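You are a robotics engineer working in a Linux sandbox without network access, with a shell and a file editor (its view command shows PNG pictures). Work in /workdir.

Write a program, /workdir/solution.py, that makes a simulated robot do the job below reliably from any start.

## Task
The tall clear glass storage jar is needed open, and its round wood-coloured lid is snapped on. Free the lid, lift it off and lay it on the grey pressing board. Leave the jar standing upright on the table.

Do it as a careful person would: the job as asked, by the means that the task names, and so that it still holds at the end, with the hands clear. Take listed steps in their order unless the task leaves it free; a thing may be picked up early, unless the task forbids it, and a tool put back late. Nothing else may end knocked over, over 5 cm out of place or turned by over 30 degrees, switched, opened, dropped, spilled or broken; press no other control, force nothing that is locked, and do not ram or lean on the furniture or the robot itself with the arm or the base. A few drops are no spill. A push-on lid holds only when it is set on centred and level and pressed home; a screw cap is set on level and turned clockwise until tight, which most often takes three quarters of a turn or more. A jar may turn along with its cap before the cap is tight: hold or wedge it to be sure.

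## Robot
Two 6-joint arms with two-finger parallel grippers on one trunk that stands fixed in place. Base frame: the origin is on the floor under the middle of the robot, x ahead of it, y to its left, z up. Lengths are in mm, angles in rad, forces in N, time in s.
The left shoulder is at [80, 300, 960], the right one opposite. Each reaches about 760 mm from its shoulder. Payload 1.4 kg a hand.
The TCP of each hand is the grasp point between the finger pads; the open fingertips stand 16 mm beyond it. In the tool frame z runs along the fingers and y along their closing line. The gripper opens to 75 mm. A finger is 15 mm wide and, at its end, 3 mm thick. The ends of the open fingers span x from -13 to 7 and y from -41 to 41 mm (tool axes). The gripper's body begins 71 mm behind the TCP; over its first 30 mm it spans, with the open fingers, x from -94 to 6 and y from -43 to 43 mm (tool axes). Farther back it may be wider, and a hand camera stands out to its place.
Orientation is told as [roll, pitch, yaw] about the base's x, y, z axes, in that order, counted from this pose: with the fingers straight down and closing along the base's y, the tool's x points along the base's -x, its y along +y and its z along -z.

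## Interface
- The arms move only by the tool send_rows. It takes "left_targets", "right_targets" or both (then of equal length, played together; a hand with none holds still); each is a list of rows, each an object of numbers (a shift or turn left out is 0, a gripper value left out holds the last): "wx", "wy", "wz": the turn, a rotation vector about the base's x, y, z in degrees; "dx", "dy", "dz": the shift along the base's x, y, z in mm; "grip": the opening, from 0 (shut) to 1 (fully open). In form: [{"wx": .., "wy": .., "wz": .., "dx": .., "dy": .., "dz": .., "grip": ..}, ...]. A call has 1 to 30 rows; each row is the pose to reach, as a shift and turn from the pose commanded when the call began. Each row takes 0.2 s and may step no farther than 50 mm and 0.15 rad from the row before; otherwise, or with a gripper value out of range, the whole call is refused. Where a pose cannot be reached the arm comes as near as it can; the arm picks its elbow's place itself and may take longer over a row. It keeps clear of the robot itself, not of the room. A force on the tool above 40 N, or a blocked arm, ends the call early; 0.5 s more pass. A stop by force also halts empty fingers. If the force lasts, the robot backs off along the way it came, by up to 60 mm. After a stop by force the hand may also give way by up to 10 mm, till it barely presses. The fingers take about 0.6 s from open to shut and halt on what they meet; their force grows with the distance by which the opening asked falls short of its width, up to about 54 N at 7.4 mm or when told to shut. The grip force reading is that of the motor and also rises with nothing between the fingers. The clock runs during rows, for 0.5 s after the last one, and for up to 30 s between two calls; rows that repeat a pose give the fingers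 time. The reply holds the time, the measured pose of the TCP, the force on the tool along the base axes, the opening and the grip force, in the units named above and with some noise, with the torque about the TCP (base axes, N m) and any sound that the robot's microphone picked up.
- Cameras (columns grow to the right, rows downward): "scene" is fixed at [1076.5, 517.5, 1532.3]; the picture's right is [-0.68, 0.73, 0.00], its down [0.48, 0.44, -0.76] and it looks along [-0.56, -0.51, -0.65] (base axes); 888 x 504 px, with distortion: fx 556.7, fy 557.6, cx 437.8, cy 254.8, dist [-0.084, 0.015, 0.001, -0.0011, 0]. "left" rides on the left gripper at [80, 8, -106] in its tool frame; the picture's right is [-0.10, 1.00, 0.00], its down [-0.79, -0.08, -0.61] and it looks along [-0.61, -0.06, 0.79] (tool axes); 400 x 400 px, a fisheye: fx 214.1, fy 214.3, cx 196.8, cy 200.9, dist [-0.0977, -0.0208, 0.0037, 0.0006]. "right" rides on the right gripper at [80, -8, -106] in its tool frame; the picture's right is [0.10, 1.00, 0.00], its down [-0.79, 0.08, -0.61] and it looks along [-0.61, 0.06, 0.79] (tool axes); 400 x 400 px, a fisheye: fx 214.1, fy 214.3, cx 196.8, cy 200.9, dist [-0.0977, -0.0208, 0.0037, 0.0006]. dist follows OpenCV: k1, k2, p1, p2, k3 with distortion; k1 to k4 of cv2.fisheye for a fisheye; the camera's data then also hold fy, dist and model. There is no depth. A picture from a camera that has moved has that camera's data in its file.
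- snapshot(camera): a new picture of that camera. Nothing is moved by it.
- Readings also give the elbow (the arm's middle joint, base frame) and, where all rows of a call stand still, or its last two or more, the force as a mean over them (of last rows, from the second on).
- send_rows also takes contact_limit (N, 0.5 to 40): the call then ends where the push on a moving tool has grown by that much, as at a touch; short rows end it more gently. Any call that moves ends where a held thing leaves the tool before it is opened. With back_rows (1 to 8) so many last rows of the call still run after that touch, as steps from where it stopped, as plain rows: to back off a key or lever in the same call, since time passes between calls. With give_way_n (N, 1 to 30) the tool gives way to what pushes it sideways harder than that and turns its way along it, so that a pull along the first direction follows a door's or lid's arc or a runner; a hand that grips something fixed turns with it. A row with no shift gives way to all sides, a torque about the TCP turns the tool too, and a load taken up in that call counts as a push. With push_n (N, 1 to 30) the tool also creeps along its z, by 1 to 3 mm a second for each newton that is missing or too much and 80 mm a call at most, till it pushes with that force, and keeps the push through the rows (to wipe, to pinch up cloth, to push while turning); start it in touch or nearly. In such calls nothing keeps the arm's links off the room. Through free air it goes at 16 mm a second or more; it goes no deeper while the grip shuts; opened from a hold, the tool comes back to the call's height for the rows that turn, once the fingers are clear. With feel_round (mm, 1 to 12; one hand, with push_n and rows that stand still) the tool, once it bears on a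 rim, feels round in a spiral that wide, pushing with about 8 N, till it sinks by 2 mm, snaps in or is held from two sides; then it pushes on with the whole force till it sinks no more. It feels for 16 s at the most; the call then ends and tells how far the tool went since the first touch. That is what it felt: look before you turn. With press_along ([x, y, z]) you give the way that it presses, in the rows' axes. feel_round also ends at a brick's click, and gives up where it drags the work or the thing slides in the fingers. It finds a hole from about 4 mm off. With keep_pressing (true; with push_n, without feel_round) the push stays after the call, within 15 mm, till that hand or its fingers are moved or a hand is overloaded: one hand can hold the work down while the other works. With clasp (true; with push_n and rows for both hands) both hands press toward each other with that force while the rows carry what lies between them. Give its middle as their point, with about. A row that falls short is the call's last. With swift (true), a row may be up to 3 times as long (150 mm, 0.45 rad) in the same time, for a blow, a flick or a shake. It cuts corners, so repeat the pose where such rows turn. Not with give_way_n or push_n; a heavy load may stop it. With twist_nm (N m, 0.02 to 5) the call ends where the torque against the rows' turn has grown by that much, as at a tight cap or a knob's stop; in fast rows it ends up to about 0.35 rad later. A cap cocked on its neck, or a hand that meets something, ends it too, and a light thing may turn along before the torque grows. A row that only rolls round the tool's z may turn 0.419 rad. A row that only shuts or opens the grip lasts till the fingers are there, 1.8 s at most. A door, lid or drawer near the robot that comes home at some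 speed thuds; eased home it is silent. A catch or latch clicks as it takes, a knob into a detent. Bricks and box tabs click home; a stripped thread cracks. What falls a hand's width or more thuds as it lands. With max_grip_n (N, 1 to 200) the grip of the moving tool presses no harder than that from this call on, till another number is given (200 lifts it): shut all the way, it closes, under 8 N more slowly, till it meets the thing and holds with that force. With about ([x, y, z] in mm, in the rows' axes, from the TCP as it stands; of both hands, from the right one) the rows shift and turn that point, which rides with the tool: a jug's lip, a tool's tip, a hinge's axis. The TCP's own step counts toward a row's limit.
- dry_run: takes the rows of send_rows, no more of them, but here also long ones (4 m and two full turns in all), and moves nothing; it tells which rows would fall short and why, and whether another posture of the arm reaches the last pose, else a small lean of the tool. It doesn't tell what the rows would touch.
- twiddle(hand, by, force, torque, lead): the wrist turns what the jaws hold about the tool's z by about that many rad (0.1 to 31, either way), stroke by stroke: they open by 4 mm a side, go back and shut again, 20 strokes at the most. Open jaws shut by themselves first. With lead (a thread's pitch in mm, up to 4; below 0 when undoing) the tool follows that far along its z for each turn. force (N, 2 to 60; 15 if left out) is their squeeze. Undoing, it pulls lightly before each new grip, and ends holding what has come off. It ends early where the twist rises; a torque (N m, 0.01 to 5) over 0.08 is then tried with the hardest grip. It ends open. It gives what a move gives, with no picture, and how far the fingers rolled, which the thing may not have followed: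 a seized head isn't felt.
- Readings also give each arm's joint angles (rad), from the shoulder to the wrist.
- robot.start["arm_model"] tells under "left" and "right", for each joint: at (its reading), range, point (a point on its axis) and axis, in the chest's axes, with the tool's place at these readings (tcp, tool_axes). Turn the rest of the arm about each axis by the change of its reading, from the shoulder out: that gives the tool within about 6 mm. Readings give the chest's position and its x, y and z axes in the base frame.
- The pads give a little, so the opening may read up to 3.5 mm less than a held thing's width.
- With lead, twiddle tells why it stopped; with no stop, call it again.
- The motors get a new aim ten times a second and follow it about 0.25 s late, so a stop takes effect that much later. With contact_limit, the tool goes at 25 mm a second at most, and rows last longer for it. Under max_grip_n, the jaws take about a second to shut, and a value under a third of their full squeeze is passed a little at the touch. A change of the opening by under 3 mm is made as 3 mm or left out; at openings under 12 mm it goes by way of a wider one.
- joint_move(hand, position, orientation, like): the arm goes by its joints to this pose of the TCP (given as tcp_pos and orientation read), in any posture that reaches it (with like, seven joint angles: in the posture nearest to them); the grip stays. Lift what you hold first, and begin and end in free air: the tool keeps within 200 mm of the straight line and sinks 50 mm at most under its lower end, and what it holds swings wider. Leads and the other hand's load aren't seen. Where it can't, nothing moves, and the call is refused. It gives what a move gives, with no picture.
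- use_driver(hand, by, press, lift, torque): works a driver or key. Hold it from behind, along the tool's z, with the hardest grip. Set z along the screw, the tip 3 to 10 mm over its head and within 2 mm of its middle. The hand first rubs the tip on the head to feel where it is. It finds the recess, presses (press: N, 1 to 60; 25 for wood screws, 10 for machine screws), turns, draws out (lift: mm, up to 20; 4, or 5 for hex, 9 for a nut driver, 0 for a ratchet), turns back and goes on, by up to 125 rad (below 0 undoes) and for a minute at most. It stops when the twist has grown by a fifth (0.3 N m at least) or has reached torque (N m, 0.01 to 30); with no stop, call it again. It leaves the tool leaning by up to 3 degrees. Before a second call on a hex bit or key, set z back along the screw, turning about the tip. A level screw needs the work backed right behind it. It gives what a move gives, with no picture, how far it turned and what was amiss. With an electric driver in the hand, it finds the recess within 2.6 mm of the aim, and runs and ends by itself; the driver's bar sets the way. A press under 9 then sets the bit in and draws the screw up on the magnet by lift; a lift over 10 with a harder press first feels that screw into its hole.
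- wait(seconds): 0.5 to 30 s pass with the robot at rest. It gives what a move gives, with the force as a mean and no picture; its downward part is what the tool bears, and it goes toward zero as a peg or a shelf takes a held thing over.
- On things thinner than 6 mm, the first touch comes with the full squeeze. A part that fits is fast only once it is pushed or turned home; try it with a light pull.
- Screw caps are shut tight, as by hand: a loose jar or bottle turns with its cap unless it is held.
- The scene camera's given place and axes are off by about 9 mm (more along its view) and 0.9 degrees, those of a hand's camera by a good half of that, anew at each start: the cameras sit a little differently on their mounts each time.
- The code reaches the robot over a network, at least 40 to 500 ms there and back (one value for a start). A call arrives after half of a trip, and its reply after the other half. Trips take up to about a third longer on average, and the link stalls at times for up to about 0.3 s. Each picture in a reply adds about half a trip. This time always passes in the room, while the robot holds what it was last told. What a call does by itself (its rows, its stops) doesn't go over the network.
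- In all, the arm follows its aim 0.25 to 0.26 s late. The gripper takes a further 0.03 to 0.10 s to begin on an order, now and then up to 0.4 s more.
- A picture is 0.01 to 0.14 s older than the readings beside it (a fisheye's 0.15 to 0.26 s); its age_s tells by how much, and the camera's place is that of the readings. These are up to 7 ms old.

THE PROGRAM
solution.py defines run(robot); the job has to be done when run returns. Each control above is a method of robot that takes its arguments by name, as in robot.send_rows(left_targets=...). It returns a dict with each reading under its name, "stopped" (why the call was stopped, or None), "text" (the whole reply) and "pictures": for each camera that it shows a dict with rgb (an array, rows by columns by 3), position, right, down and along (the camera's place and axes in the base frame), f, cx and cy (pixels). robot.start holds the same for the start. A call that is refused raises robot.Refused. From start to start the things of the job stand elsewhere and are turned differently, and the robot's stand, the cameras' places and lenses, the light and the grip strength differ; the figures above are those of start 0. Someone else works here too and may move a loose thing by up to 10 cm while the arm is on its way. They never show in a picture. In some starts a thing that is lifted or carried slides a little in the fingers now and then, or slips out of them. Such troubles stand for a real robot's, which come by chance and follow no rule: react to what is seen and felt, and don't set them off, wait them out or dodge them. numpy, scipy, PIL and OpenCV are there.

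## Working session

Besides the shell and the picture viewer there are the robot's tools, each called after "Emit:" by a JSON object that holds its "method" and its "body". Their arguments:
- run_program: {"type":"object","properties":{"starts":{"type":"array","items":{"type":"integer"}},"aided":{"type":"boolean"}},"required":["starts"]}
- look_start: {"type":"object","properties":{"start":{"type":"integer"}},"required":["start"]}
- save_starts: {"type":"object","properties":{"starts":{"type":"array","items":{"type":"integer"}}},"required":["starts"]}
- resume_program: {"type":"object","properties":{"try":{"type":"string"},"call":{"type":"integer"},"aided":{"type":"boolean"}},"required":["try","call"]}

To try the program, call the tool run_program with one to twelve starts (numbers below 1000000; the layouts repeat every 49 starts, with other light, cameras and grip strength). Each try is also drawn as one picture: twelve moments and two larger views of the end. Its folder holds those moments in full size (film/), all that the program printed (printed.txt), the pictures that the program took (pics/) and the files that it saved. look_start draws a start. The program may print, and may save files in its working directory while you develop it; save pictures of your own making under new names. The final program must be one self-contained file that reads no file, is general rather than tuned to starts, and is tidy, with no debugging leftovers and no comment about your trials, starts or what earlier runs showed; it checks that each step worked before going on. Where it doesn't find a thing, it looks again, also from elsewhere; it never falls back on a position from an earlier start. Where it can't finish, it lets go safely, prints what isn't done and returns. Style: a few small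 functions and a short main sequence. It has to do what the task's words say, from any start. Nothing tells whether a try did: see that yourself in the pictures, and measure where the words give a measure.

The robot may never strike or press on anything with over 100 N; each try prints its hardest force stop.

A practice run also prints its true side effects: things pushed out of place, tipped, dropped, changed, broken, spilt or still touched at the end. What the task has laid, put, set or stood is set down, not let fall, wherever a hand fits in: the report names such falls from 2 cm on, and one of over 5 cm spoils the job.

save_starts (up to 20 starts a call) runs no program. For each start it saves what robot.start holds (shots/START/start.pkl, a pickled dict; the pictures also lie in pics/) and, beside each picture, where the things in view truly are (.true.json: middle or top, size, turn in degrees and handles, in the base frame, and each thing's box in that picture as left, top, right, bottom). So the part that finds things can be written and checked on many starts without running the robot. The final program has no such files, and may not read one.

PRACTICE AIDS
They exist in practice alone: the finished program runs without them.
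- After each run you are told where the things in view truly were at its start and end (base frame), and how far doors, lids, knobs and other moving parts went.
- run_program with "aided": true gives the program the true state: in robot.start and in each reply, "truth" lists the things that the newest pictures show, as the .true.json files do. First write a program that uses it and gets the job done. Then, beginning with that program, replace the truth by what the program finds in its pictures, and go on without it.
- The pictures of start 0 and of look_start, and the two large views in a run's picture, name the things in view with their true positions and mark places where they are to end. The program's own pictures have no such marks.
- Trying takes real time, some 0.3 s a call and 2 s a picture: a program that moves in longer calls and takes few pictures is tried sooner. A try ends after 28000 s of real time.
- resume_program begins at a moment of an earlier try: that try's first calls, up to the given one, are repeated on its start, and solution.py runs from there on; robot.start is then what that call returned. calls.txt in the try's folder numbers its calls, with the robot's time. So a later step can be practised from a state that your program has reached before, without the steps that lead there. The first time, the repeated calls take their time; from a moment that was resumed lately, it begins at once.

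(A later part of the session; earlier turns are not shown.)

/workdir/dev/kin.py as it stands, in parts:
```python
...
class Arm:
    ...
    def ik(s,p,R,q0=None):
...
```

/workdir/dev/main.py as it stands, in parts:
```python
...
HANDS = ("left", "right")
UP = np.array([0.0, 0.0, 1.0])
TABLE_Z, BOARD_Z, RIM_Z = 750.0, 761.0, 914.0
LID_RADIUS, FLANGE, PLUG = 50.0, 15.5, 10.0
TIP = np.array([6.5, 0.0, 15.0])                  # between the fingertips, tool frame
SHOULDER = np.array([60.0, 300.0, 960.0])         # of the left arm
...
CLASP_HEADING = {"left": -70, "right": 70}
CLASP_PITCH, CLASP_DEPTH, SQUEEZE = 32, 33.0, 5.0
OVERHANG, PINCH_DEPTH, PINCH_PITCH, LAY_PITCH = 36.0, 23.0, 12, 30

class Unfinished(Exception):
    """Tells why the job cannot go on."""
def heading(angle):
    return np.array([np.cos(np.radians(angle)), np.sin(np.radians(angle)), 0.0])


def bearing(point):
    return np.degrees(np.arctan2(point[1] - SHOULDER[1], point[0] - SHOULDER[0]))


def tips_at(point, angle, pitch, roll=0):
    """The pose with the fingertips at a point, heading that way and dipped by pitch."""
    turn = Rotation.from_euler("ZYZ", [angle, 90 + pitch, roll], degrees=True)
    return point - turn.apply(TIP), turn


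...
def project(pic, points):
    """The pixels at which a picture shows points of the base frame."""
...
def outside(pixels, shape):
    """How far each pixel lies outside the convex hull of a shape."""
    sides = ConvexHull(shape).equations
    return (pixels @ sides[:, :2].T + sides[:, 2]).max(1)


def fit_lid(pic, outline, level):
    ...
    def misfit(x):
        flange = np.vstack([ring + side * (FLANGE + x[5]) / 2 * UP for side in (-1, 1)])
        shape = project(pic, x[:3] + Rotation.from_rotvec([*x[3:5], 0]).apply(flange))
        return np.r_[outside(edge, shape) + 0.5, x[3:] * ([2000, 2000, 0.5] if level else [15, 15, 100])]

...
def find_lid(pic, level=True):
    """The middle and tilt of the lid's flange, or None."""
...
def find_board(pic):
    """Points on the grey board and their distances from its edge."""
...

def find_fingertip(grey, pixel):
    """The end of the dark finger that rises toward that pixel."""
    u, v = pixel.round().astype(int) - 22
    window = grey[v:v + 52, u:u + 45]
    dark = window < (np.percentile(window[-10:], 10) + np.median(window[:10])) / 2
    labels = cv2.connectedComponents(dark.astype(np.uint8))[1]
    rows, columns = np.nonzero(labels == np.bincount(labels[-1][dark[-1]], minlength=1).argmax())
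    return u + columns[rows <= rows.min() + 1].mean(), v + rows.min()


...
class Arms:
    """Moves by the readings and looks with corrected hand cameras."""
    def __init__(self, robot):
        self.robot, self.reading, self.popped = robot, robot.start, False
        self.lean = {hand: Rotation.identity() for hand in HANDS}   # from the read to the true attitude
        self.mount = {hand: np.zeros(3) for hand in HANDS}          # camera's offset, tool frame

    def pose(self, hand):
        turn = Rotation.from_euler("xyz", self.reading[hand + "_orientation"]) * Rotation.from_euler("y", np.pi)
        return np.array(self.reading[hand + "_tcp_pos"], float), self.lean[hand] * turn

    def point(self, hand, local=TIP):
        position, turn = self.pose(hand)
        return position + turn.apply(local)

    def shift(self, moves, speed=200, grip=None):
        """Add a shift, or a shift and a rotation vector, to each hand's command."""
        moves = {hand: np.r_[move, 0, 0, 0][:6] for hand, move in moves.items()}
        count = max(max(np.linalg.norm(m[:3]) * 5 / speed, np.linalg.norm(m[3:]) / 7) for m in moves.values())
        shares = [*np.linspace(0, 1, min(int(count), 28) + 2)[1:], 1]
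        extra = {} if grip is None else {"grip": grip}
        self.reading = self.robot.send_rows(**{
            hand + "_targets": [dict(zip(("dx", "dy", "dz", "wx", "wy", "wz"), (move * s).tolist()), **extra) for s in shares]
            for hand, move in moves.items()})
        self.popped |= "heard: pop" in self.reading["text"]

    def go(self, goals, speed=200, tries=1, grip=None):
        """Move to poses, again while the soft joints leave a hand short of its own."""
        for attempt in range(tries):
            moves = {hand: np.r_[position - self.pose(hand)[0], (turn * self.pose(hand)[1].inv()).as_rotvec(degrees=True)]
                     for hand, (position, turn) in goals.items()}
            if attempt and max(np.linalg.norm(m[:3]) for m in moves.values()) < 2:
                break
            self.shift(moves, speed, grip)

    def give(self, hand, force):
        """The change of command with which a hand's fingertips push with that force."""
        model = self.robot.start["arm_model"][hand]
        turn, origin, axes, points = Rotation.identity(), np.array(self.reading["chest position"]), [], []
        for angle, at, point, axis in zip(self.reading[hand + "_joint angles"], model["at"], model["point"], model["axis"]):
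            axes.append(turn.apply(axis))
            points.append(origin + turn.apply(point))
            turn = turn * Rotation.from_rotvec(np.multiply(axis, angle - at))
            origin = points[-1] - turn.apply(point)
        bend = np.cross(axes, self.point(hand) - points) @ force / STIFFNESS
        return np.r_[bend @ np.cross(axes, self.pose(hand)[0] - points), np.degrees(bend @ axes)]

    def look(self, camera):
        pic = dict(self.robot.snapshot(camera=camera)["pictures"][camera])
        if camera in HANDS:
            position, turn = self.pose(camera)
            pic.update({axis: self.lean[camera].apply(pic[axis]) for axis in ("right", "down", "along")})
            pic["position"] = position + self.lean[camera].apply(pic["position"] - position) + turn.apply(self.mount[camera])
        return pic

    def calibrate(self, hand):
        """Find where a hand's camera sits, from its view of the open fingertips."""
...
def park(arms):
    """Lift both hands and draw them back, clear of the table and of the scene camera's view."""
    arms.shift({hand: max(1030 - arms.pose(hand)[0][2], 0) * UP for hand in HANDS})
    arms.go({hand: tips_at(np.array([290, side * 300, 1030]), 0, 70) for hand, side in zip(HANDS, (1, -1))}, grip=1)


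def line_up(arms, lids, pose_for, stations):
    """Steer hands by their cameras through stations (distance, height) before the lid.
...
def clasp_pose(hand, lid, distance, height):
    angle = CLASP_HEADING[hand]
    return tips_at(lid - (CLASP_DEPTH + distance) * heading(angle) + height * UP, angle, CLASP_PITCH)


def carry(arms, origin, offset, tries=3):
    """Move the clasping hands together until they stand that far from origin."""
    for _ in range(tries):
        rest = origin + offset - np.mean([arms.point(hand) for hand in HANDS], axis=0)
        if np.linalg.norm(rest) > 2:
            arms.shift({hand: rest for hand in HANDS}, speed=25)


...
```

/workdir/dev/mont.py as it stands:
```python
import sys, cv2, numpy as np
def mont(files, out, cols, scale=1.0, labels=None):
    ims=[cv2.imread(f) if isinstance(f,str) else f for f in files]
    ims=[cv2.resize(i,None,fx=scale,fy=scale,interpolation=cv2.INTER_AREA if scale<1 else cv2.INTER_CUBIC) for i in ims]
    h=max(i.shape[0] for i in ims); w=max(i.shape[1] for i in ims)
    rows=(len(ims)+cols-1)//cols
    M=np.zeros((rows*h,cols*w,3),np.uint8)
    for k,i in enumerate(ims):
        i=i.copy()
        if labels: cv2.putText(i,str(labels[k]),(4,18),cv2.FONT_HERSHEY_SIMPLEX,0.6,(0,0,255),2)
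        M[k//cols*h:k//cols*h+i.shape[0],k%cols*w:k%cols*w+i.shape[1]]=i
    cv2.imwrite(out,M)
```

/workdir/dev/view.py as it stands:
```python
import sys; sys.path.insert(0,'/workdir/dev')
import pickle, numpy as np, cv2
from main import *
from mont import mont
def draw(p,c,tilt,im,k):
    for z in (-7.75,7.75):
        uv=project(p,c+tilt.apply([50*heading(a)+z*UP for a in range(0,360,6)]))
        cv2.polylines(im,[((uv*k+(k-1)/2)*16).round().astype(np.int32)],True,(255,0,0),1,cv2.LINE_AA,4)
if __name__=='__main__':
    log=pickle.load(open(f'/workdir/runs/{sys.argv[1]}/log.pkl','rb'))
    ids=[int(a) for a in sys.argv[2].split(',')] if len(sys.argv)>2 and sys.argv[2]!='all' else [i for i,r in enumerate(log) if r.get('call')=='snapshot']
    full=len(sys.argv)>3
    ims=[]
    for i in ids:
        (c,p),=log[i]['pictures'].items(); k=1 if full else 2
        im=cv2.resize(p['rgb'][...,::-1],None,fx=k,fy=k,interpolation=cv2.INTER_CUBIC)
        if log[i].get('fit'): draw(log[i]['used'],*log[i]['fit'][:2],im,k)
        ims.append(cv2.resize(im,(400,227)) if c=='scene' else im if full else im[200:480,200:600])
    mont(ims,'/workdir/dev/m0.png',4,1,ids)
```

```bash
cd /workdir; cat > /tmp/p.py <<'E'
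import sys; sys.path.insert(0,'dev')
import pickle,json,numpy as np,cv2
import kin
from main import *
from mont import mont
np.set_printoptions(precision=2,suppress=True,linewidth=170)
A=kin.Arm('left')
def choose_spot(points, margins, jar):
    options=[]
    for swing in range(-40, 11, 10):
        angles = np.radians(bearing(points.T) + swing)
        back = -np.c_[np.cos(angles), np.sin(angles)]
        to_jar = (jar - points)[:, :2]
        along = np.clip((to_jar * back).sum(1), 0, 320)
        clearance = np.linalg.norm(to_jar - along[:, None] * back, axis=1)
        reach = np.linalg.norm(points - SHOULDER, axis=1)
        score = np.minimum(margins, 115) + np.minimum(clearance, 200) - 0.2 * np.maximum(reach,600) - 0.3 * abs(swing)+0.01*margins
        best = score.argmax()
        options.append((score[best], points[best], np.degrees(angles[best]),margins[best],clearance[best]))
    return max(options, key=lambda o: o[0])[1:]
ims=[]
xs,ys=np.meshgrid(np.arange(250,1000,5.),np.arange(-250,550,5.),indexing='ij')
for i in range(49):
    d=pickle.load(open(f'shots/{i}/start.pkl','rb')); p=d['pictures']['scene']
    t={x['name']:x for x in json.load(open(f'shots/{i}/pics/000_scene.true.json'))['things']}
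    J=np.array(t['lid']['centre'])
    S,az,m,c=choose_spot(*find_board(p),J)
    es=[];mg=[]
    for h,back in ((230,28),(30,28),(0,90),(200,90)):
        P,R=tips_at(S-back*heading(az)+h*UP,az,30,90)
        q,e=A.ik(P*[.7,1,0]+[0,0,1000],tips_at(S,az,45,45)[1].as_matrix()); q,e=A.ik(P,R.as_matrix(),q); es.append(round(e)); mg.append(np.minimum(q-A.rng[:,0],A.rng[:,1]-q))
    print(i,S[:2],round(az),round(m),round(c),es,np.min(mg,0)[1:])
    uv=project(p,np.c_[xs.ravel(),ys.ravel(),0*xs.ravel()+761]).astype(np.float32).reshape(*xs.shape,2)
    im=cv2.remap(p['rgb'][...,::-1],uv,None,cv2.INTER_LINEAR)
    px=lambda P:((np.atleast_2d(P)[:,:2]-[250,-250])/5)[:,::-1].round().astype(np.int32)
    cv2.circle(im,tuple(px(J)[0].tolist()),10,(255,0,0)); cv2.circle(im,tuple(px(S)[0].tolist()),10,(0,160,0))
    f,l=heading(az),heading(az+90)
    cv2.polylines(im,[px([S-30*f,S-110*f+100*l,S-200*f+100*l,S-320*f+10*l,S-320*f-95*l,S-100*f-95*l])],True,(0,0,255))
    ims.append(cv2.resize(im[::-1,::-1],None,fx=1.3,fy=1.3))
mont(ims,'dev/m1.png',8,1,list(range(49)))
E
python3 /tmp/p.py
```

```text
0 [750. 150.] -12 115 337 [0, 0, 0, 0] [0.93 1.08 0.88 1.44 0.54]
1 [750. 195.] -9 115 260 [0, 0, 0, 0] [0.95 1.15 0.86 1.44 0.54]
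2 [675. 240.] -26 115 206 [0, 0, 0, 0] [1.18 0.89 0.64 1.15 0.25]
3 [755. 180.] -20 116 224 [0, 0, 0, 0] [0.96 1.16 0.86 1.4  0.41]
4 [720. 210.] -8 115 245 [0, 0, 0, 0] [1.05 1.14 0.75 1.43 0.54]
5 [765. 255.] -24 115 208 [0, 0, 0, 0] [0.95 1.14 0.92 1.17 0.26]
6 [680. 215.] -8 115 239 [0, 0, 0, 0] [1.15 0.94 0.62 1.42 0.55]
7 [700. 175.] -11 116 254 [0, 0, 0, 0] [1.08 1.07 0.71 1.43 0.54]
8 [720. 185.] -10 117 203 [0, 0, 0, 0] [1.04 1.16 0.76 1.43 0.54]
9 [730. 185.] -10 115 241 [0, 0, 0, 0] [1.01 1.21 0.8  1.44 0.54]
10 [715. 210.] -8 115 305 [0, 0, 0, 0] [1.06 1.11 0.74 1.43 0.54]
11 [775. 155.] -11 115 252 [0, 0, 0, 0] [0.84 0.86 0.97 1.45 0.53]
12 [715. 180.] -20 115 201 [0, 0, 0, 0] [1.07 1.1  0.73 1.4  0.41]
13 [725. 245.] -5 115 356 [0, 0, 0, 0] [1.04 1.14 0.76 1.43 0.54]
14 [665. 195.] -10 115 273 [0, 0, 0, 0] [1.17 0.89 0.59 1.42 0.55]
15 [605. 115.] -19 115 285 [0, 0, 0, 0] [1.22 0.72 0.46 1.4  0.55]
16 [680. 195.] -20 115 206 [0, 0, 0, 0] [1.16 0.92 0.61 1.4  0.41]
17 [610. 170.] -13 145 338 [0, 0, 0, 0] [1.23 0.68 0.42 1.4  0.55]
18 [615. 190.] -21 135 206 [0, 0, 0, 0] [1.23 0.64 0.4  1.4  0.41]
19 [675. 265.] -3 115 215 [0, 0, 0, 0] [1.17 0.9  0.59 1.42 0.55]
20 [695. 195.] -9 115 340 [0, 0, 0, 0] [1.1  1.03 0.68 1.43 0.54]
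21 [765. 115.] -15 115 363 [0, 0, 0, 0] [0.84 0.86 0.96 1.45 0.53]
22 [740. 255.] -4 115 224 [0, 0, 0, 0] [1.   1.22 0.8  1.44 0.54]
23 [765. 140.] -13 115 230 [0, 0, 0, 0] [0.87 0.93 0.94 1.44 0.54]
24 [770. 200.] -18 115 211 [0, 0, 0, 0] [0.92 1.06 0.9  1.4  0.41]
25 [700. 210.] -8 116 232 [0, 0, 0, 0] [1.1  1.04 0.69 1.43 0.54]
26 [655. 190.] -10 115 328 [0, 0, 0, 0] [1.19 0.85 0.56 1.41 0.55]
27 [730. 250.] -14 115 221 [0, 0, 0, 0] [1.05 1.13 0.75 1.4  0.41]
28 [675. 175.] -11 115 218 [0, 0, 0, 0] [1.14 0.95 0.63 1.42 0.55]
29 [615. 170.] -13 115 293 [0, 0, 0, 0] [1.22 0.7  0.44 1.4  0.55]
30 [605. 155.] -15 150 338 [0, 0, 0, 0] [1.23 0.67 0.42 1.4  0.56]
31 [725. 235.] -6 115 299 [0, 0, 0, 0] [1.04 1.15 0.76 1.43 0.54]
32 [685. 265.] -3 117 293 [0, 0, 0, 0] [1.15 0.94 0.62 1.42 0.55]
33 [660. 195.] -10 115 224 [0, 0, 0, 0] [1.18 0.87 0.57 1.42 0.55]
34 [685. 185.] -10 115 313 [0, 0, 0, 0] [1.12 0.99 0.65 1.42 0.54]
35 [685. 155.] -53 115 215 [9, 9, 30, 30] [1.08 1.26 1.15 0.74 0.  ]
36 [675. 170.] -12 115 267 [0, 0, 0, 0] [1.14 0.96 0.63 1.42 0.55]
37 [725. 170.] -11 115 371 [0, 0, 0, 0] [1.02 1.2  0.79 1.43 0.54]
38 [700. 265.] -3 115 296 [0, 0, 0, 0] [1.11 1.01 0.67 1.43 0.54]
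39 [730. 300.] 0 115 270 [0, 0, 0, 0] [1.04 1.16 0.76 1.43 0.54]
40 [655. 150.] -14 115 339 [0, 0, 0, 0] [1.17 0.89 0.58 1.42 0.55]
41 [685. 230.] -6 115 319 [0, 0, 0, 0] [1.14 0.96 0.63 1.42 0.55]
42 [680. 110.] -17 115 252 [0, 0, 0, 0] [1.09 1.05 0.69 1.43 0.54]
43 [630. 155.] -14 115 210 [0, 0, 0, 0] [1.21 0.77 0.5  1.41 0.55]
44 [700. 165.] -12 115 291 [0, 0, 0, 0] [1.08 1.08 0.71 1.43 0.54]
45 [735. 185.] -10 115 332 [0, 0, 0, 0] [0.99 1.23 0.81 1.44 0.54]
46 [695. 250.] -5 115 382 [0, 0, 0, 0] [1.12 0.99 0.66 1.42 0.54]
47 [735. 275.] -2 115 328 [0, 0, 0, 0] [1.02 1.19 0.78 1.43 0.54]
48 [725. 235.] -16 115 234 [0, 0, 0, 0] [1.06 1.11 0.73 1.4  0.41]
```

View /workdir/dev/m1.png

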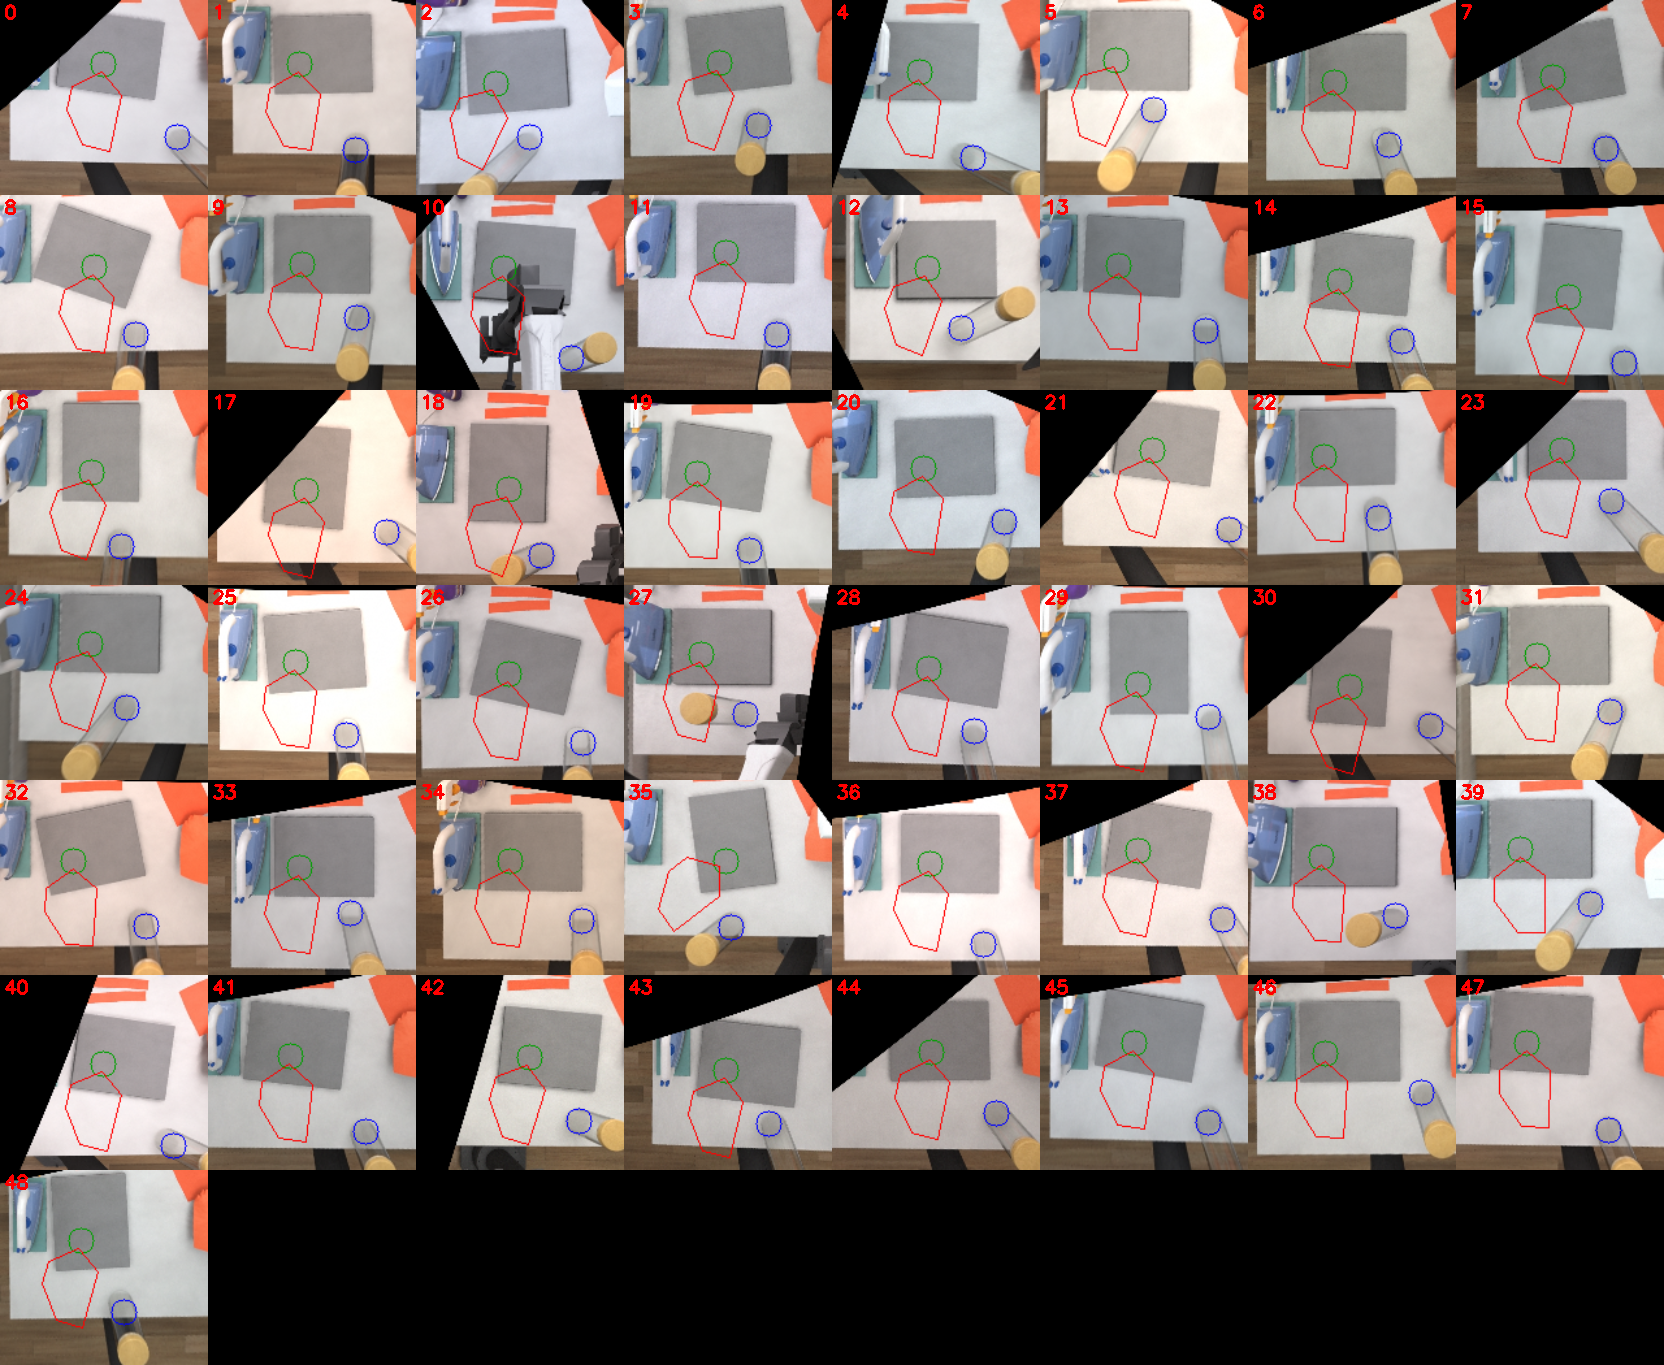

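```bash
cd /workdir; python3 - <<'E'
s=open('dev/main.py').read()
s=s.replace("outside(edge, shape) + 0.5","outside(edge, shape) + 1.2")
s=s.replace("OVERHANG, PINCH_DEPTH, PINCH_PITCH, LAY_PITCH = 36.0, 23.0, 12, 30","OVERHANG, PINCH_DEPTH, PINCH_PITCH, LAY_PITCH = 35.0, 23.0, 12, 30")
s=s.replace("32, 33.0, 5.0","32, 36.0, 8.0")
s=s.replace('''        self.mount = {hand: np.zeros(3) for hand in HANDS}          # camera's offset, tool frame
''','''        self.mount = {hand: np.zeros(3) for hand in HANDS}          # camera's offset, tool frame
        self.strain = {hand: np.zeros(6) for hand in HANDS}         # commanded but not made
''')
s=s.replace('''    def shift(self, moves''','''    def way(self, hand, position, turn):
        """The shift and the rotation vector from a hand's pose to another."""
        here, attitude = self.pose(hand)
        return np.r_[position - here, (turn * attitude.inv()).as_rotvec(degrees=True)]

    def shift(self, moves''')
s=s.replace('''        self.reading = self.robot.send_rows(**{''','''        before = {hand: self.pose(hand) for hand in moves}
        self.reading = self.robot.send_rows(**{''')
s=s.replace('''        self.popped |= "heard: pop" in self.reading["text"]
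''','''        self.popped |= "heard: pop" in self.reading["text"]
        for hand, move in moves.items():
            self.strain[hand] += move + self.way(hand, *before[hand])
''')
s=s.replace('''            moves = {hand: np.r_[position - self.pose(hand)[0], (turn * self.pose(hand)[1].inv()).as_rotvec(degrees=True)]
                     for hand, (position, turn) in goals.items()}
''','''            moves = {hand: self.way(hand, *goal) for hand, goal in goals.items()}
''')
s=s.replace('''    def look(self, camera):''','''    def press(self, forces):
        """Set the forces with which hands push on what they touch."""
        self.shift({hand: self.give(hand, force) - self.strain[hand] for hand, force in forces.items()}, speed=25)

    def look(self, camera):''')
s=s.replace('''def find_fingertip''','''def choose_spot(points, margins, jar):
    """A spot well inside the board, and a heading that keeps the hand off the jar."""
    options = []
    for swing in (0, -10, -20, -30):
        angles = bearing(points.T) + swing
        back = -np.array([heading(angle) for angle in angles])
        to_jar = (jar - points) * [1, 1, 0]
        clearance = np.linalg.norm(to_jar - np.clip((to_jar * back).sum(1), 0, 320)[:, None] * back, axis=1)
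        reach = np.linalg.norm(points - SHOULDER, axis=1)
        score = np.minimum(margins, 125) + 1.5 * np.minimum(clearance, 195) - 0.2 * np.maximum(reach, 620) + 0.3 * swing
        options.append((score.max(), points[score.argmax()], angles[score.argmax()]))
    return max(options, key=lambda option: option[0])[1:]


def find_fingertip''')
a=s.index('def carry(')
s=s[:a]+'''def pinch_pose(hand, lid, distance, height):
    angle = bearing(lid) + 25
    return tips_at(lid - (LID_RADIUS + distance) * heading(angle) + (height - PLUG / 2) * UP, angle, PINCH_PITCH + height / 7, 90)


def middle(arms):
    return np.mean([arms.point(hand) for hand in HANDS], axis=0)


def carry(arms, goal, tries=3):
    """Move the clasping hands together until their middle is at the goal."""
    for _ in range(tries):
        if np.linalg.norm(goal - middle(arms)) > 2:
            arms.shift(dict.fromkeys(HANDS, goal - middle(arms)), speed=25)


def clasp(arms, lids):
    """Close in on the lid's side until both hands bear on it, then squeeze."""
    arms.go({hand: clasp_pose(hand, lids[hand], 12, 0) for hand in HANDS}, speed=25, tries=3)
    arms.strain = {hand: np.zeros(6) for hand in HANDS}
    inward = {"left": heading(-90), "right": heading(90)}
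    for _ in range(8):
        arms.shift({hand: 4 * heading(CLASP_HEADING[hand]) for hand in HANDS}, speed=20)
        if sum(arms.strain[hand][:3] @ inward[hand] for hand in HANDS) > 8:
            arms.press({hand: SQUEEZE * inward[hand] for hand in HANDS})
            return True
    return False


def unclasp(arms):
    arms.press(dict.fromkeys(HANDS, np.zeros(3)))
    arms.shift({"left": 35 * heading(90), "right": 35 * heading(-90)}, speed=40)


def free_lid(arms, lid):
    lids = line_up(arms, dict.fromkeys(HANDS, lid), clasp_pose, [(50, 85), (25, 0)])
    if not lids:
        raise Unfinished("lost")
    clasp(arms, lids)
    arms.look("left"), arms.look("right")
    origin = middle(arms)
    for _ in range(12):
        arms.shift(dict.fromkeys(HANDS, 5 * UP), speed=25)
        if arms.popped:
            break
    aside = -OVERHANG * heading(bearing(lid) + 25)
    carry(arms, origin + (PLUG + 8) * UP)
    arms.look("left")
    carry(arms, origin + (PLUG + 8) * UP + aside)
    carry(arms, origin + (PLUG - 2) * UP + aside, tries=2)
    arms.look("left")
    unclasp(arms)
    arms.look("left")
    arms.shift(dict.fromkeys(HANDS, 100 * UP))
    return np.mean(list(lids.values()), axis=0) + aside + PLUG * UP


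def holding(arms):
    return 15 < arms.reading["left_gripper_width"] < 35


def take_lid(arms, lid):
    lids = line_up(arms, {"left": lid}, pinch_pose, [(45, 90), (25, 0)])
    if not lids:
        raise Unfinished("lost")
    arms.go({"left": pinch_pose("left", lids["left"], -PINCH_DEPTH, 0)}, speed=40, tries=2)
    arms.look("left")
    arms.shift({"left": 0 * UP}, grip=0)
    arms.look("left")
    arms.shift({"left": 70 * UP}, speed=70)
    arms.look("left")
    return holding(arms)


def touch_down(arms, local):
    """Lower the left hand until a point that rides with it rests on something."""
    start = arms.point("left", local)[2]
    for step in range(1, 13):
        arms.shift({"left": -7 * UP}, speed=35)
        if arms.point("left", local)[2] - (start - 7 * step) > 9:
            return True
    return False


def lay_lid(arms, spot, angle):
    tips = spot - (LID_RADIUS - PINCH_DEPTH) * heading(angle)
    arms.go({"left": tips_at(tips + 240 * UP, angle, LAY_PITCH, 90)}, speed=150)
    arms.look("left")
    arms.go({"left": tips_at(tips + 85 * UP, angle, LAY_PITCH, 90)}, speed=100)
    touch_down(arms, TIP + [0, -12, 2 * LID_RADIUS - PINCH_DEPTH])
    arms.look("left")
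    arms.shift({"left": 0 * UP}, grip=0.7)
    arms.look("left")
    touch_down(arms, TIP + [0, -29, 0])
    arms.look("left")
    arms.shift({"left": 12 * UP})
    arms.shift({"left": -55 * heading(angle)}, speed=40)
    arms.look("left")


def run(robot):
    arms = Arms(robot)
    park(arms)
    for hand in HANDS:
        arms.calibrate(hand)
    lid = find_lid(arms.look("scene"))[0]
    lid[2] = RIM_Z + FLANGE / 2
    lid = free_lid(arms, lid)
    park(arms)
    board = find_board(arms.look("scene"))
    take_lid(arms, lid)
    lay_lid(arms, *choose_spot(*board, lid + OVERHANG * heading(bearing(lid) + 25)))
    park(arms)
    find_lid(arms.look("scene"))
'''
open('dev/main.py','w').write(s)
E
cat dev/main.py dev/spy.py > solution.py
```

```text
(no output)
```

Emit:
{"method": "run_program", "body": {"starts": [6], "aided": true}}

```text
start 6: the program ran to its end; ended at 124 s after 94 calls; force stops 0; side effects: jar was pushed out of place; picture: runs/010_start6/film.png
truly, at the start (base frame, mm): glass storage jar middle [441.0, 7.0, 832.0], turned 56.0 degrees; pressing board top [710.0, 110.0, 761.0], turned -90.0 degrees; lid middle [441.0, 7.0, 917.0], turned 56.0 degrees
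truly, at the end (base frame, mm): glass storage jar middle [498.0, 14.0, 832.0], turned -2.0 degrees; pressing board top [709.0, 111.0, 761.0], turned -90.0 degrees; lid middle [498.0, 14.0, 917.0], turned -2.0 degrees
truly, parts that move: iron heat dial turns from 0 (shut) to 270 (open) degrees: 0 at the start, 0 to 0 on the way, 0 at the end; spray bottle trigger turns from 0 (shut) to 20 (open) degrees: -0 at the start, -0 to -0 on the way, -0 at the end
```

```bash
cd /workdir; cut -c1-170 runs/010_start6/trace.txt | sed -n '17,200p' | sed 's/free_lid/f/'
```

```text
 12 f>line_up>go t13 | l d[  5.7 -22.9 -81.8] p[414.8  70.2 941.4] F[0 1 2] w75 | r d[  4.1  21.1 -85.9] p[418.  -55.9 940.4] F[ 1 -1  2] w75
 13 f>line_up>go t14 | l d[ 2.   1.6 -6.3] p[415.4  71.2 932.6] F[-2  1  1] w75 | r d[ 0.4  1.4 -6.7] p[418.4 -54.3 932.4] F[ 1 -1  2] w75
 14 f>line_up>go t15 | l d[1.4 0.6 2.5] p[416.8  72.2 932.6] F[-3  0  1] w75 | r d[ 0.  -0.2  1.3] p[416.1 -54.6 930.5] F[-3 -2  0] w75
 15 f>line_up SNAP left gla[441.   7. 832.] t0 lid[441.   7. 917.] t0
        lid (array([443.3,   1. , 922.2]), array([ 0., -0.]))
 16 f>line_up SNAP right gla[441.   7. 832.] t0 lid[441.   7. 917.] t0
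        lid (array([443.2,  17.3, 920.3]), array([0., 0.]))
 17 f>clasp>go t18 | l d[  6.9 -17.4   3. ] p[422.5  57.6 935.3] F[-4  1  0] w75 | r d[ 7.5 18.1  3.3] p[421.9 -38.7 930.7] F[-2 -3  0] w75
 18 f>clasp>go t19 | l d[ 1.2 -2.8  0.3] p[425.9  53.3 938.1] F[-3  2 -1] w75 | r d[1.7 2.2 3.1] p[423.8 -36.  934.1] F[-1 -2  2] w75
 19 f>clasp>go t20 | l d[-2.2  1.5 -2.5] p[426.3  54.2 937.2] F[3 0 1] w75 | r d[-0.2 -0.5 -0.3] p[424.  -36.1 934. ] F[-2 -2  0] w75
 20 f>clasp t21 | l d[ 1.4 -3.8  0. ] p[425.7  51.7 937.1] F[-1  1  1] w75 | r d[1.4 3.8 0. ] p[426.2 -33.9 934.5] F[-3 -2  0] w75
 21 f>clasp t22 | l d[ 1.4 -3.8  0. ] p[427.3  50.6 935.6] F[-3  3  1] w75 | r d[1.4 3.8 0. ] p[428.1 -31.5 935.2] F[-5 -6  1] w75
 22 f>clasp t24 | l d[ 1.4 -3.8  0. ] p[430.5  50.2 935.1] F[-4  4  2] w75 | r d[1.4 3.8 0. ] p[431.4 -30.7 935.8] F[-5 -4  1] w75
 23 f>clasp>press t26 | l d[ -8.7 -22.5  16.4] p[434.9  46.5 940.8] F[1 6 1] w75 | r d[-4.5 25.6 21.8] p[435.7 -26.9 940. ] F[ -8 -11  -1] w75
 24 f SNAP left gla[447.   8. 835.] t4 lid[453.  10. 920.] t4
 25 f SNAP right gla[447.   8. 835.] t4 lid[453.  10. 920.] t4
 26 f t28 | l d[0. 0. 5.] p[425.7  34.6 944.5] F[ 2  4 -1] w75 | r d[0. 0. 5.] p[426.8 -10.2 949.3] F[-4 -5  0] w75
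 27 f t29 | l d[0. 0. 5.] p[426.   34.6 946.2] F[-1  5 -2] w75 | r d[0. 0. 5.] p[427.1 -10.3 951.5] F[-3 -4  0] w75
 28 f t31 | l d[0. 0. 5.] p[426.5  34.6 948.4] F[ 1  4 -3] w75 | r d[0. 0. 5.] p[427.4 -10.5 953.4] F[-1 -4 -2] w75
 29 f t32 | l d[0. 0. 5.] p[426.2  34.4 952.1] F[ 1  4 -3] w75 | r d[0. 0. 5.] p[427.7 -10.2 957.5] F[-2 -4 -2] w75
 30 f t34 | l d[0. 0. 5.] p[426.4  34.5 957.3] F[ 1  5 -3] w75 | r d[0. 0. 5.] p[427.8 -10.2 962.5] F[-2 -3 -3] w75
 31 f t35 | l d[0. 0. 5.] p[426.1  34.7 962.3] F[-1  3 -3] w75 | r d[0. 0. 5.] p[427.7 -10.1 967.4] F[-1 -3 -3] w75
 32 f t36 | l d[0. 0. 5.] p[426.   34.7 967. ] F[ 0  3 -3] w75 | r d[0. 0. 5.] p[427.6 -10.  971.8] F[-1 -4 -2] w75
 33 f t38 | l d[0. 0. 5.] p[425.8  34.8 972.2] F[ 0  4 -3] w75 | r d[0. 0. 5.] p[427.9 -10.1 977.6] F[-1 -4 -3] w75
 34 f t39 | l d[0. 0. 5.] p[425.8  34.7 977. ] F[ 0  4 -3] w75 | r d[0. 0. 5.] p[427.6  -9.9 982.3] F[-1 -5 -2] w75
 35 f t40 | l d[0. 0. 5.] p[426.2  34.8 982. ] F[ 0  4 -3] w75 | r d[0. 0. 5.] p[427.7 -10.2 987.1] F[-1 -5 -2] w75
 36 f t42 | l d[0. 0. 5.] p[426.3  35.1 987.4] F[ 0  3 -3] w75 | r d[0. 0. 5.] p[428.  -10.2 992.6] F[-1 -4 -3] w75
 37 f t43 | l d[0. 0. 5.] p[426.   34.8 992.3] F[ 0  5 -3] w75 | r d[0. 0. 5.] p[427.8 -10.4 997. ] F[-1 -3 -3] w75
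 38 f>carry t46 | l d[  9.2  -2.5 -36.4] p[435.9  31.6 969.7] F[0 4 2] w75 | r d[  9.2  -2.5 -36.4] p[437.3 -13.3 975.2] F[ 0 -3  2] w75
 39 f>carry t47 | l d[ -0.8   0.5 -14.4] p[435.9  32.  956.5] F[1 4 1] w75 | r d[ -0.8   0.5 -14.4] p[437.2 -13.  961.9] F[-1 -4  2] w75
 40 f SNAP left gla[444.  -4. 832.] t0 lid[444.  -4. 917.] t0
 41 f>carry t50 | l d[-35.5   4.8  -1.1] p[399.1  36.3 946.8] F[5 4 0] w75 | r d[-35.5   4.8  -1.1] p[400.6  -6.8 952.1] F[ 4 -3  1] w75
 42 f>carry t52 | l d[ 1.6 -0.5  8.7] p[399.1  36.7 951.1] F[ 0  5 -2] w75 | r d[ 1.6 -0.5  8.7] p[400.5  -7.1 956.3] F[ 0 -4 -2] w75
 43 f>carry t53 | l d[ 1.6 -0.5  4.4] p[399.1  36.6 954.5] F[ 0  5 -4] w75 | r d[ 1.6 -0.5  4.4] p[400.6  -7.3 959.9] F[ 0 -5 -2] w75
 44 f>carry t54 | l d[ 1.6 -0.4 -9. ] p[401.   36.1 955.1] F[-1  5  0] w75 | r d[ 1.6 -0.4 -9. ] p[402.4  -7.6 960.4] F[-1 -5  2] w75
 45 f>carry t56 | l d[-0.3  0.  -9.6] p[402.5  35.5 947.1] F[1 4 2] w75 | r d[-0.3  0.  -9.6] p[403.9  -8.3 952.4] F[ 0 -5  2] w75
 46 f SNAP left gla[444.  -4. 832.] t0 lid[444.  -4. 917.] t0
 47 f>unclasp>press t58 | l d[ 3.5 13.7 -9. ] p[402.9  36.8 945.7] F[2 0 2] w75 | r d[  3.  -10.5  -6. ] p[405.4  -8.2 952.6] F[-3 -3 -2] w75
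 48 f>unclasp t60 | l d[ 0. 35.  0.] p[403.4  68.7 942.5] F[ 4 -3  0] w75 | r d[  0. -35.   0.] p[409.8 -38.5 951.7] F[ 2  2 -1] w75
 49 f SNAP left gla[444.  -4. 832.] t0 lid[444.  -4. 917.] t0
 50 f t62 | l d[  0.   0. 100.] p[ 401.4   71.2 1037.2] F[-3  0 -4] w75 | r d[  0.   0. 100.] p[ 408.9  -39.8 1045. ] F[-4 -1 -3] w75
 51 park t63 | l d[0. 0. 0.] p[ 401.5   71.2 1037.7] F[-1  0 -2] w75 | r d[0. 0. 0.] p[ 408.9  -39.7 1045.2] F[-1  0 -2] w75
 52 park>go t66 | l d[-110.5  228.8    8.6] p[ 288.4  297.2 1051. ] F[-1 -1 -1] w75 | r d[-117.9 -260.3    1.1] p[ 286.8 -300.4 1051.5] F[-2  1 -2] w75
 53  SNAP scene gla[444.  -4. 832.] t0 lid[444.  -4. 917.] t0
 54 take_lid>line_up>go t71 | l d[  13.4 -262.7  -28.4] p[ 304.7   36.9 1027.3] F[ 0 -2  2] w75
 55 take_lid>line_up SNAP left gla[444.  -4. 832.] t0 lid[444.  -4. 917.] t0
        lid (array([441.5,  -6. , 920.8]), array([0.6, 2. ]))
 56 take_lid>line_up>go t73 | l d[ 33.3 -24.8  -9.9] p[ 335.    13.9 1014.1] F[-4  7 -1] w75
 57 take_lid>line_up SNAP left gla[444.  -4. 832.] t0 lid[444.  -4. 917.] t0
        lid (array([446.6,  -5.3, 926.2]), array([0.4, 0. ]))
 58 take_lid>line_up>go t75 | l d[ 22.8  -5.5 -89.6] p[358.8   4.6 927.7] F[0 2 4] w75
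 59 take_lid>line_up>go t76 | l d[-1.   3.8 -3.2] p[358.9   7.7 923.8] F[-1  0  0] w75
 60 take_lid>line_up SNAP left gla[444.  -4. 832.] t0 lid[444.  -4. 917.] t0
        lid (array([446. ,  -7.3, 923.8]), array([ 0., -0.]))
 61 take_lid>go t79 | l d[ 45.  -11.6  -1.9] p[401.1  -1.3 923.1] F[-3  2  2] w75
 62 take_lid>go t80 | l d[ 2.8 -2.6 -1.2] p[404.9  -2.9 921.9] F[-4  3  2] w75
 63 take_lid SNAP left gla[460.  -8. 832.] t0 lid[460.  -8. 917.] t0
 64 take_lid t82 | l d[0. 0. 0.] p[406.8  -5.4 927.7] F[-2  2  2] w14
 65 take_lid SNAP left gla[469. -10. 832.] t0 lid[469. -10. 917.] t0
 66 take_lid t84 | l d[ 0.  0. 70.] p[404.9  -3.8 937.9] F[0 0 0] w0 STOPPED stopped in row 3 (left hand): the held thing left the tool; the commanded pose is now the mea
 67 take_lid SNAP left gla[477. -10. 832.] t0 lid[477. -10. 917.] t0
 68 lay_lid>go t87 | l d[244.6 208.3  70.6] p[ 648.8  204.5 1013.7] F[-1 -1 -1] w0
 69 lay_lid SNAP left gla[498.  14. 832.] t0 lid[498.  14. 917.] t0
 70 lay_lid>go t91 | l d[   0.7    0.  -160.2] p[652.5 203.3 855.5] F[-1  0  2] w0
 71 lay_lid>touch_down t92 | l d[-0. -0. -7.] p[652.7 203.4 848.9] F[-2  0  2] w0
 72 lay_lid>touch_down t93 | l d[-0. -0. -7.] p[652.2 203.4 842.3] F[-2  0  3] w0
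 73 lay_lid>touch_down t95 | l d[-0. -0. -7.] p[652.1 203.3 834.4] F[ 0 -1  2] w0
 74 lay_lid>touch_down t96 | l d[-0. -0. -7.] p[651.1 203.  825.8] F[-1  0  2] w0
 75 lay_lid>touch_down t97 | l d[-0. -0. -7.] p[651.  203.4 819.4] F[-2  0  3] w0
 76 lay_lid>touch_down t99 | l d[-0. -0. -7.] p[650.7 203.6 811.2] F[-2  0  2] w0
 77 lay_lid>touch_down t100 | l d[-0. -0. -7.] p[649.5 204.  801.8] F[-4  0  4] w0
 78 lay_lid>touch_down t102 | l d[-0. -0. -7.] p[650.  203.6 796.5] F[-3  0  2] w0
 79 lay_lid>touch_down t103 | l d[-0. -0. -7.] p[649.4 203.8 790.4] F[-2  0  1] w0
 80 lay_lid>touch_down t104 | l d[-0. -0. -7.] p[648.7 203.9 781. ] F[-3  1  4] w0
 81 lay_lid>touch_down t106 | l d[-0. -0. -7.] p[648.9 204.2 774.8] F[-3  1  3] w0
 82 lay_lid>touch_down t107 | l d[-0. -0. -7.] p[651.7 203.4 773.1] F[-4  1  4] w0
 83 lay_lid SNAP left gla[498.  14. 832.] t0 lid[498.  14. 917.] t0
 84 lay_lid t109 | l d[0. 0. 0.] p[662.7 200.7 796.1] F[-2  0  2] w52
 85 lay_lid SNAP left gla[498.  14. 832.] t0 lid[498.  14. 917.] t0
 86 lay_lid>touch_down t111 | l d[-0. -0. -7.] p[663.7 201.1 794.6] F[-8  2  8] w52
 87 lay_lid>touch_down t113 | l d[-0. -0. -7.] p[666.4 200.8 794.1] F[-8  1 10] w52
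 88 lay_lid SNAP left gla[498.  14. 832.] t0 lid[498.  14. 917.] t0
 89 lay_lid t114 | l d[ 0.  0. 12.] p[666.6 200.9 795.2] F[-2  0  4] w52
 90 lay_lid t117 | l d[-54.4   8.2  -0. ] p[616.9 208.6 795. ] F[ 4 -1 -1] w52
 91 lay_lid SNAP left gla[498.  14. 832.] t0 lid[498.  14. 917.] t0
 92 park t119 | l d[  0.   0. 235.] p[595.2 212.7 991.1] F[-4  2 -3] w52 | r d[0. 0. 0.] p[ 287.1 -300.4 1052. ] F[-1  0  0] w75
 93 park>go t123 | l d[-304.2   87.3   55.2] p[ 293.1  298.7 1048.5] F[ 0  0 -1] w75 | r d[ 3.9  0.4 -5.7] p[ 290.7 -300.1 1047.4] F[1 0 2] w75
 94  SNAP scene gla[498.  14. 832.] t0 lid[498.  14. 917.] t0
        lid (array([510.3,  28.6, 921.8]), array([0., 0.]))
```

```bash
cd /workdir; python3 dev/view.py 010_start6 15,16,24,25; cp dev/m0.png /tmp/a.png;  python3 dev/view.py 009_start6 21,22,24,25; python3 -c "
import cv2,numpy as np
cv2.imwrite('dev/m0.png',np.vstack([cv2.imread('/tmp/a.png'),cv2.imread('dev/m0.png')]))"
```

```text
(no output)
```

View /workdir/dev/m0.png

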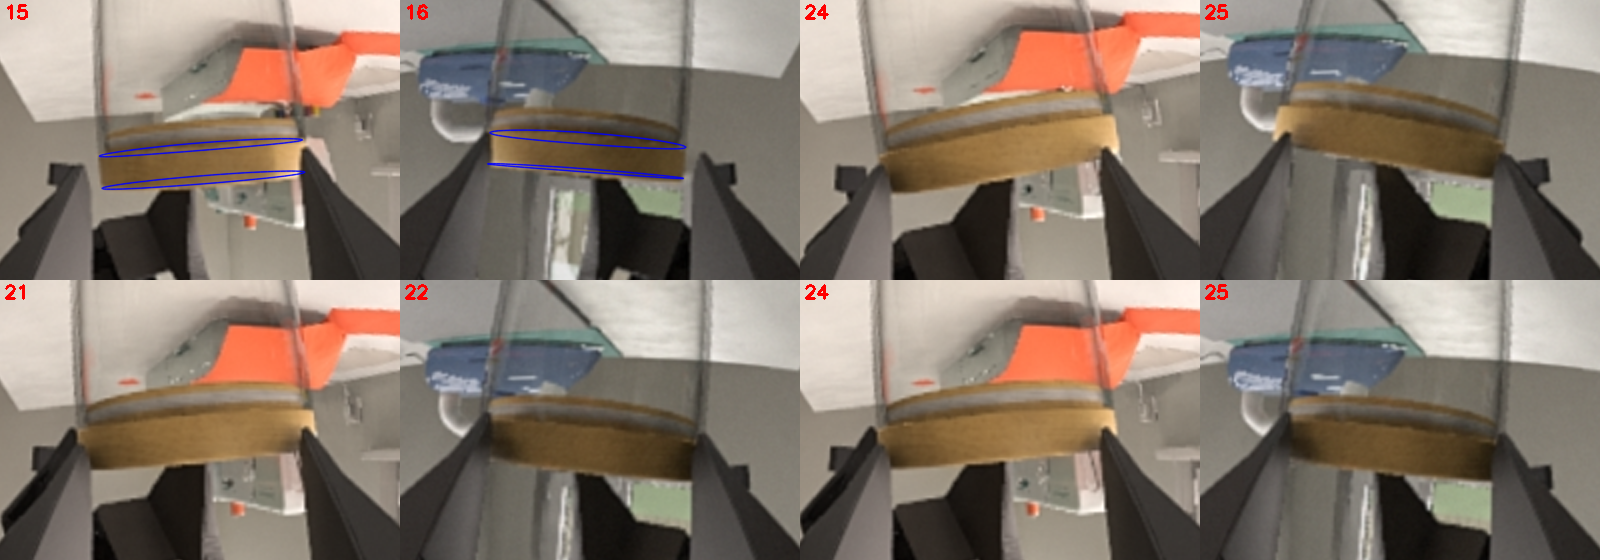

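```bash
cd /workdir; python3 - <<'E'
s=open('dev/main.py').read()
a=s.index('    def press('); b=s.index('    def look(')
s=s[:a]+s[b:]
s=s.replace('''    def give(self, hand, force):
        """The change of command with which a hand's fingertips push with that force."""''','''    def give(self, hand, force, where):
        """The change of command with which a hand pushes with a force through a point."""''')
s=s.replace("np.cross(axes, self.point(hand) - points) @ force","np.cross(axes, where - points) @ force")
s=s.replace("32, 36.0, 8.0","32, 36.0, 11.0")
a=s.index('def clasp(arms'); b=s.index('def free_lid')
s=s[:a]+'''def clasp(arms, lids):
    """Close in on the lid's side until both hands bear on it, then squeeze."""
    arms.go({hand: clasp_pose(hand, lids[hand] - 10 * INWARD[hand], 0, -1.5) for hand in HANDS}, speed=25, tries=3)
    arms.strain = {hand: np.zeros(6) for hand in HANDS}
    for _ in range(9):
        arms.shift({hand: 4 * INWARD[hand] for hand in HANDS}, speed=20)
        if sum(arms.strain[hand][:3] @ INWARD[hand] for hand in HANDS) > 14:
            arms.shift({hand: arms.give(hand, SQUEEZE * (INWARD[hand] - 0.2 * UP), lids[hand]) - arms.strain[hand] * [0, 1, 0, 0, 0, 0]
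                        for hand in HANDS}, speed=25)
            return True
    return False


def unclasp(arms):
    arms.shift({hand: -arms.strain[hand] for hand in HANDS}, speed=25)
    arms.shift({hand: -35 * INWARD[hand] for hand in HANDS}, speed=40)


'''+s[b:]
s=s.replace('''CLASP_PITCH, CLASP''','''INWARD = {"left": np.array([0.0, -1.0, 0.0]), "right": np.array([0.0, 1.0, 0.0])}
CLASP_PITCH, CLASP''',1)
s=s.replace('''            break
    aside =''','''            break
    else:
        unclasp(arms)
        raise Unfinished("no pop")
    aside =''')
s=s.replace('''    take_lid(arms, lid)
''','''    if not take_lid(arms, lid):
        raise Unfinished("not held")
''')
open('dev/main.py','w').write(s)
E
cat dev/main.py dev/spy.py > solution.py
```

```text
(no output)
```

Emit:
{"method": "run_program", "body": {"starts": [6], "aided": true}}

```text
start 6: the program ran to its end; ended at 74 s after 58 calls; force stops 0; side effects: jar/cap is still touched; picture: runs/011_start6/film.png
truly, at the start (base frame, mm): glass storage jar middle [441.0, 7.0, 832.0], turned 56.0 degrees; pressing board top [710.0, 110.0, 761.0], turned -90.0 degrees; lid middle [441.0, 7.0, 917.0], turned 56.0 degrees
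truly, at the end (base frame, mm): glass storage jar middle [437.0, 4.0, 832.0], turned 51.0 degrees; pressing board top [710.0, 110.0, 761.0], turned -90.0 degrees; lid middle [431.0, 2.0, 924.0], turned 55.0 degrees; pressing board middle [710.0, 110.0, 756.0], turned -90.0 degrees
truly, parts that move: iron heat dial turns from 0 (shut) to 270 (open) degrees: 0 at the start, 0 to 0 on the way, 0 at the end
Traceback (most recent call last):
  File "solution.py", line 410, in run
    _run(spy)
    ~~~~^^^^^
  File "solution.py", line 366, in run
    if not take_lid(arms, lid):
           ~~~~~~~~^^^^^^^^^^^
  File "solution.py", line 320, in take_lid
    raise Unfinished("lost")
<run_path>.Unfinished: lost
```

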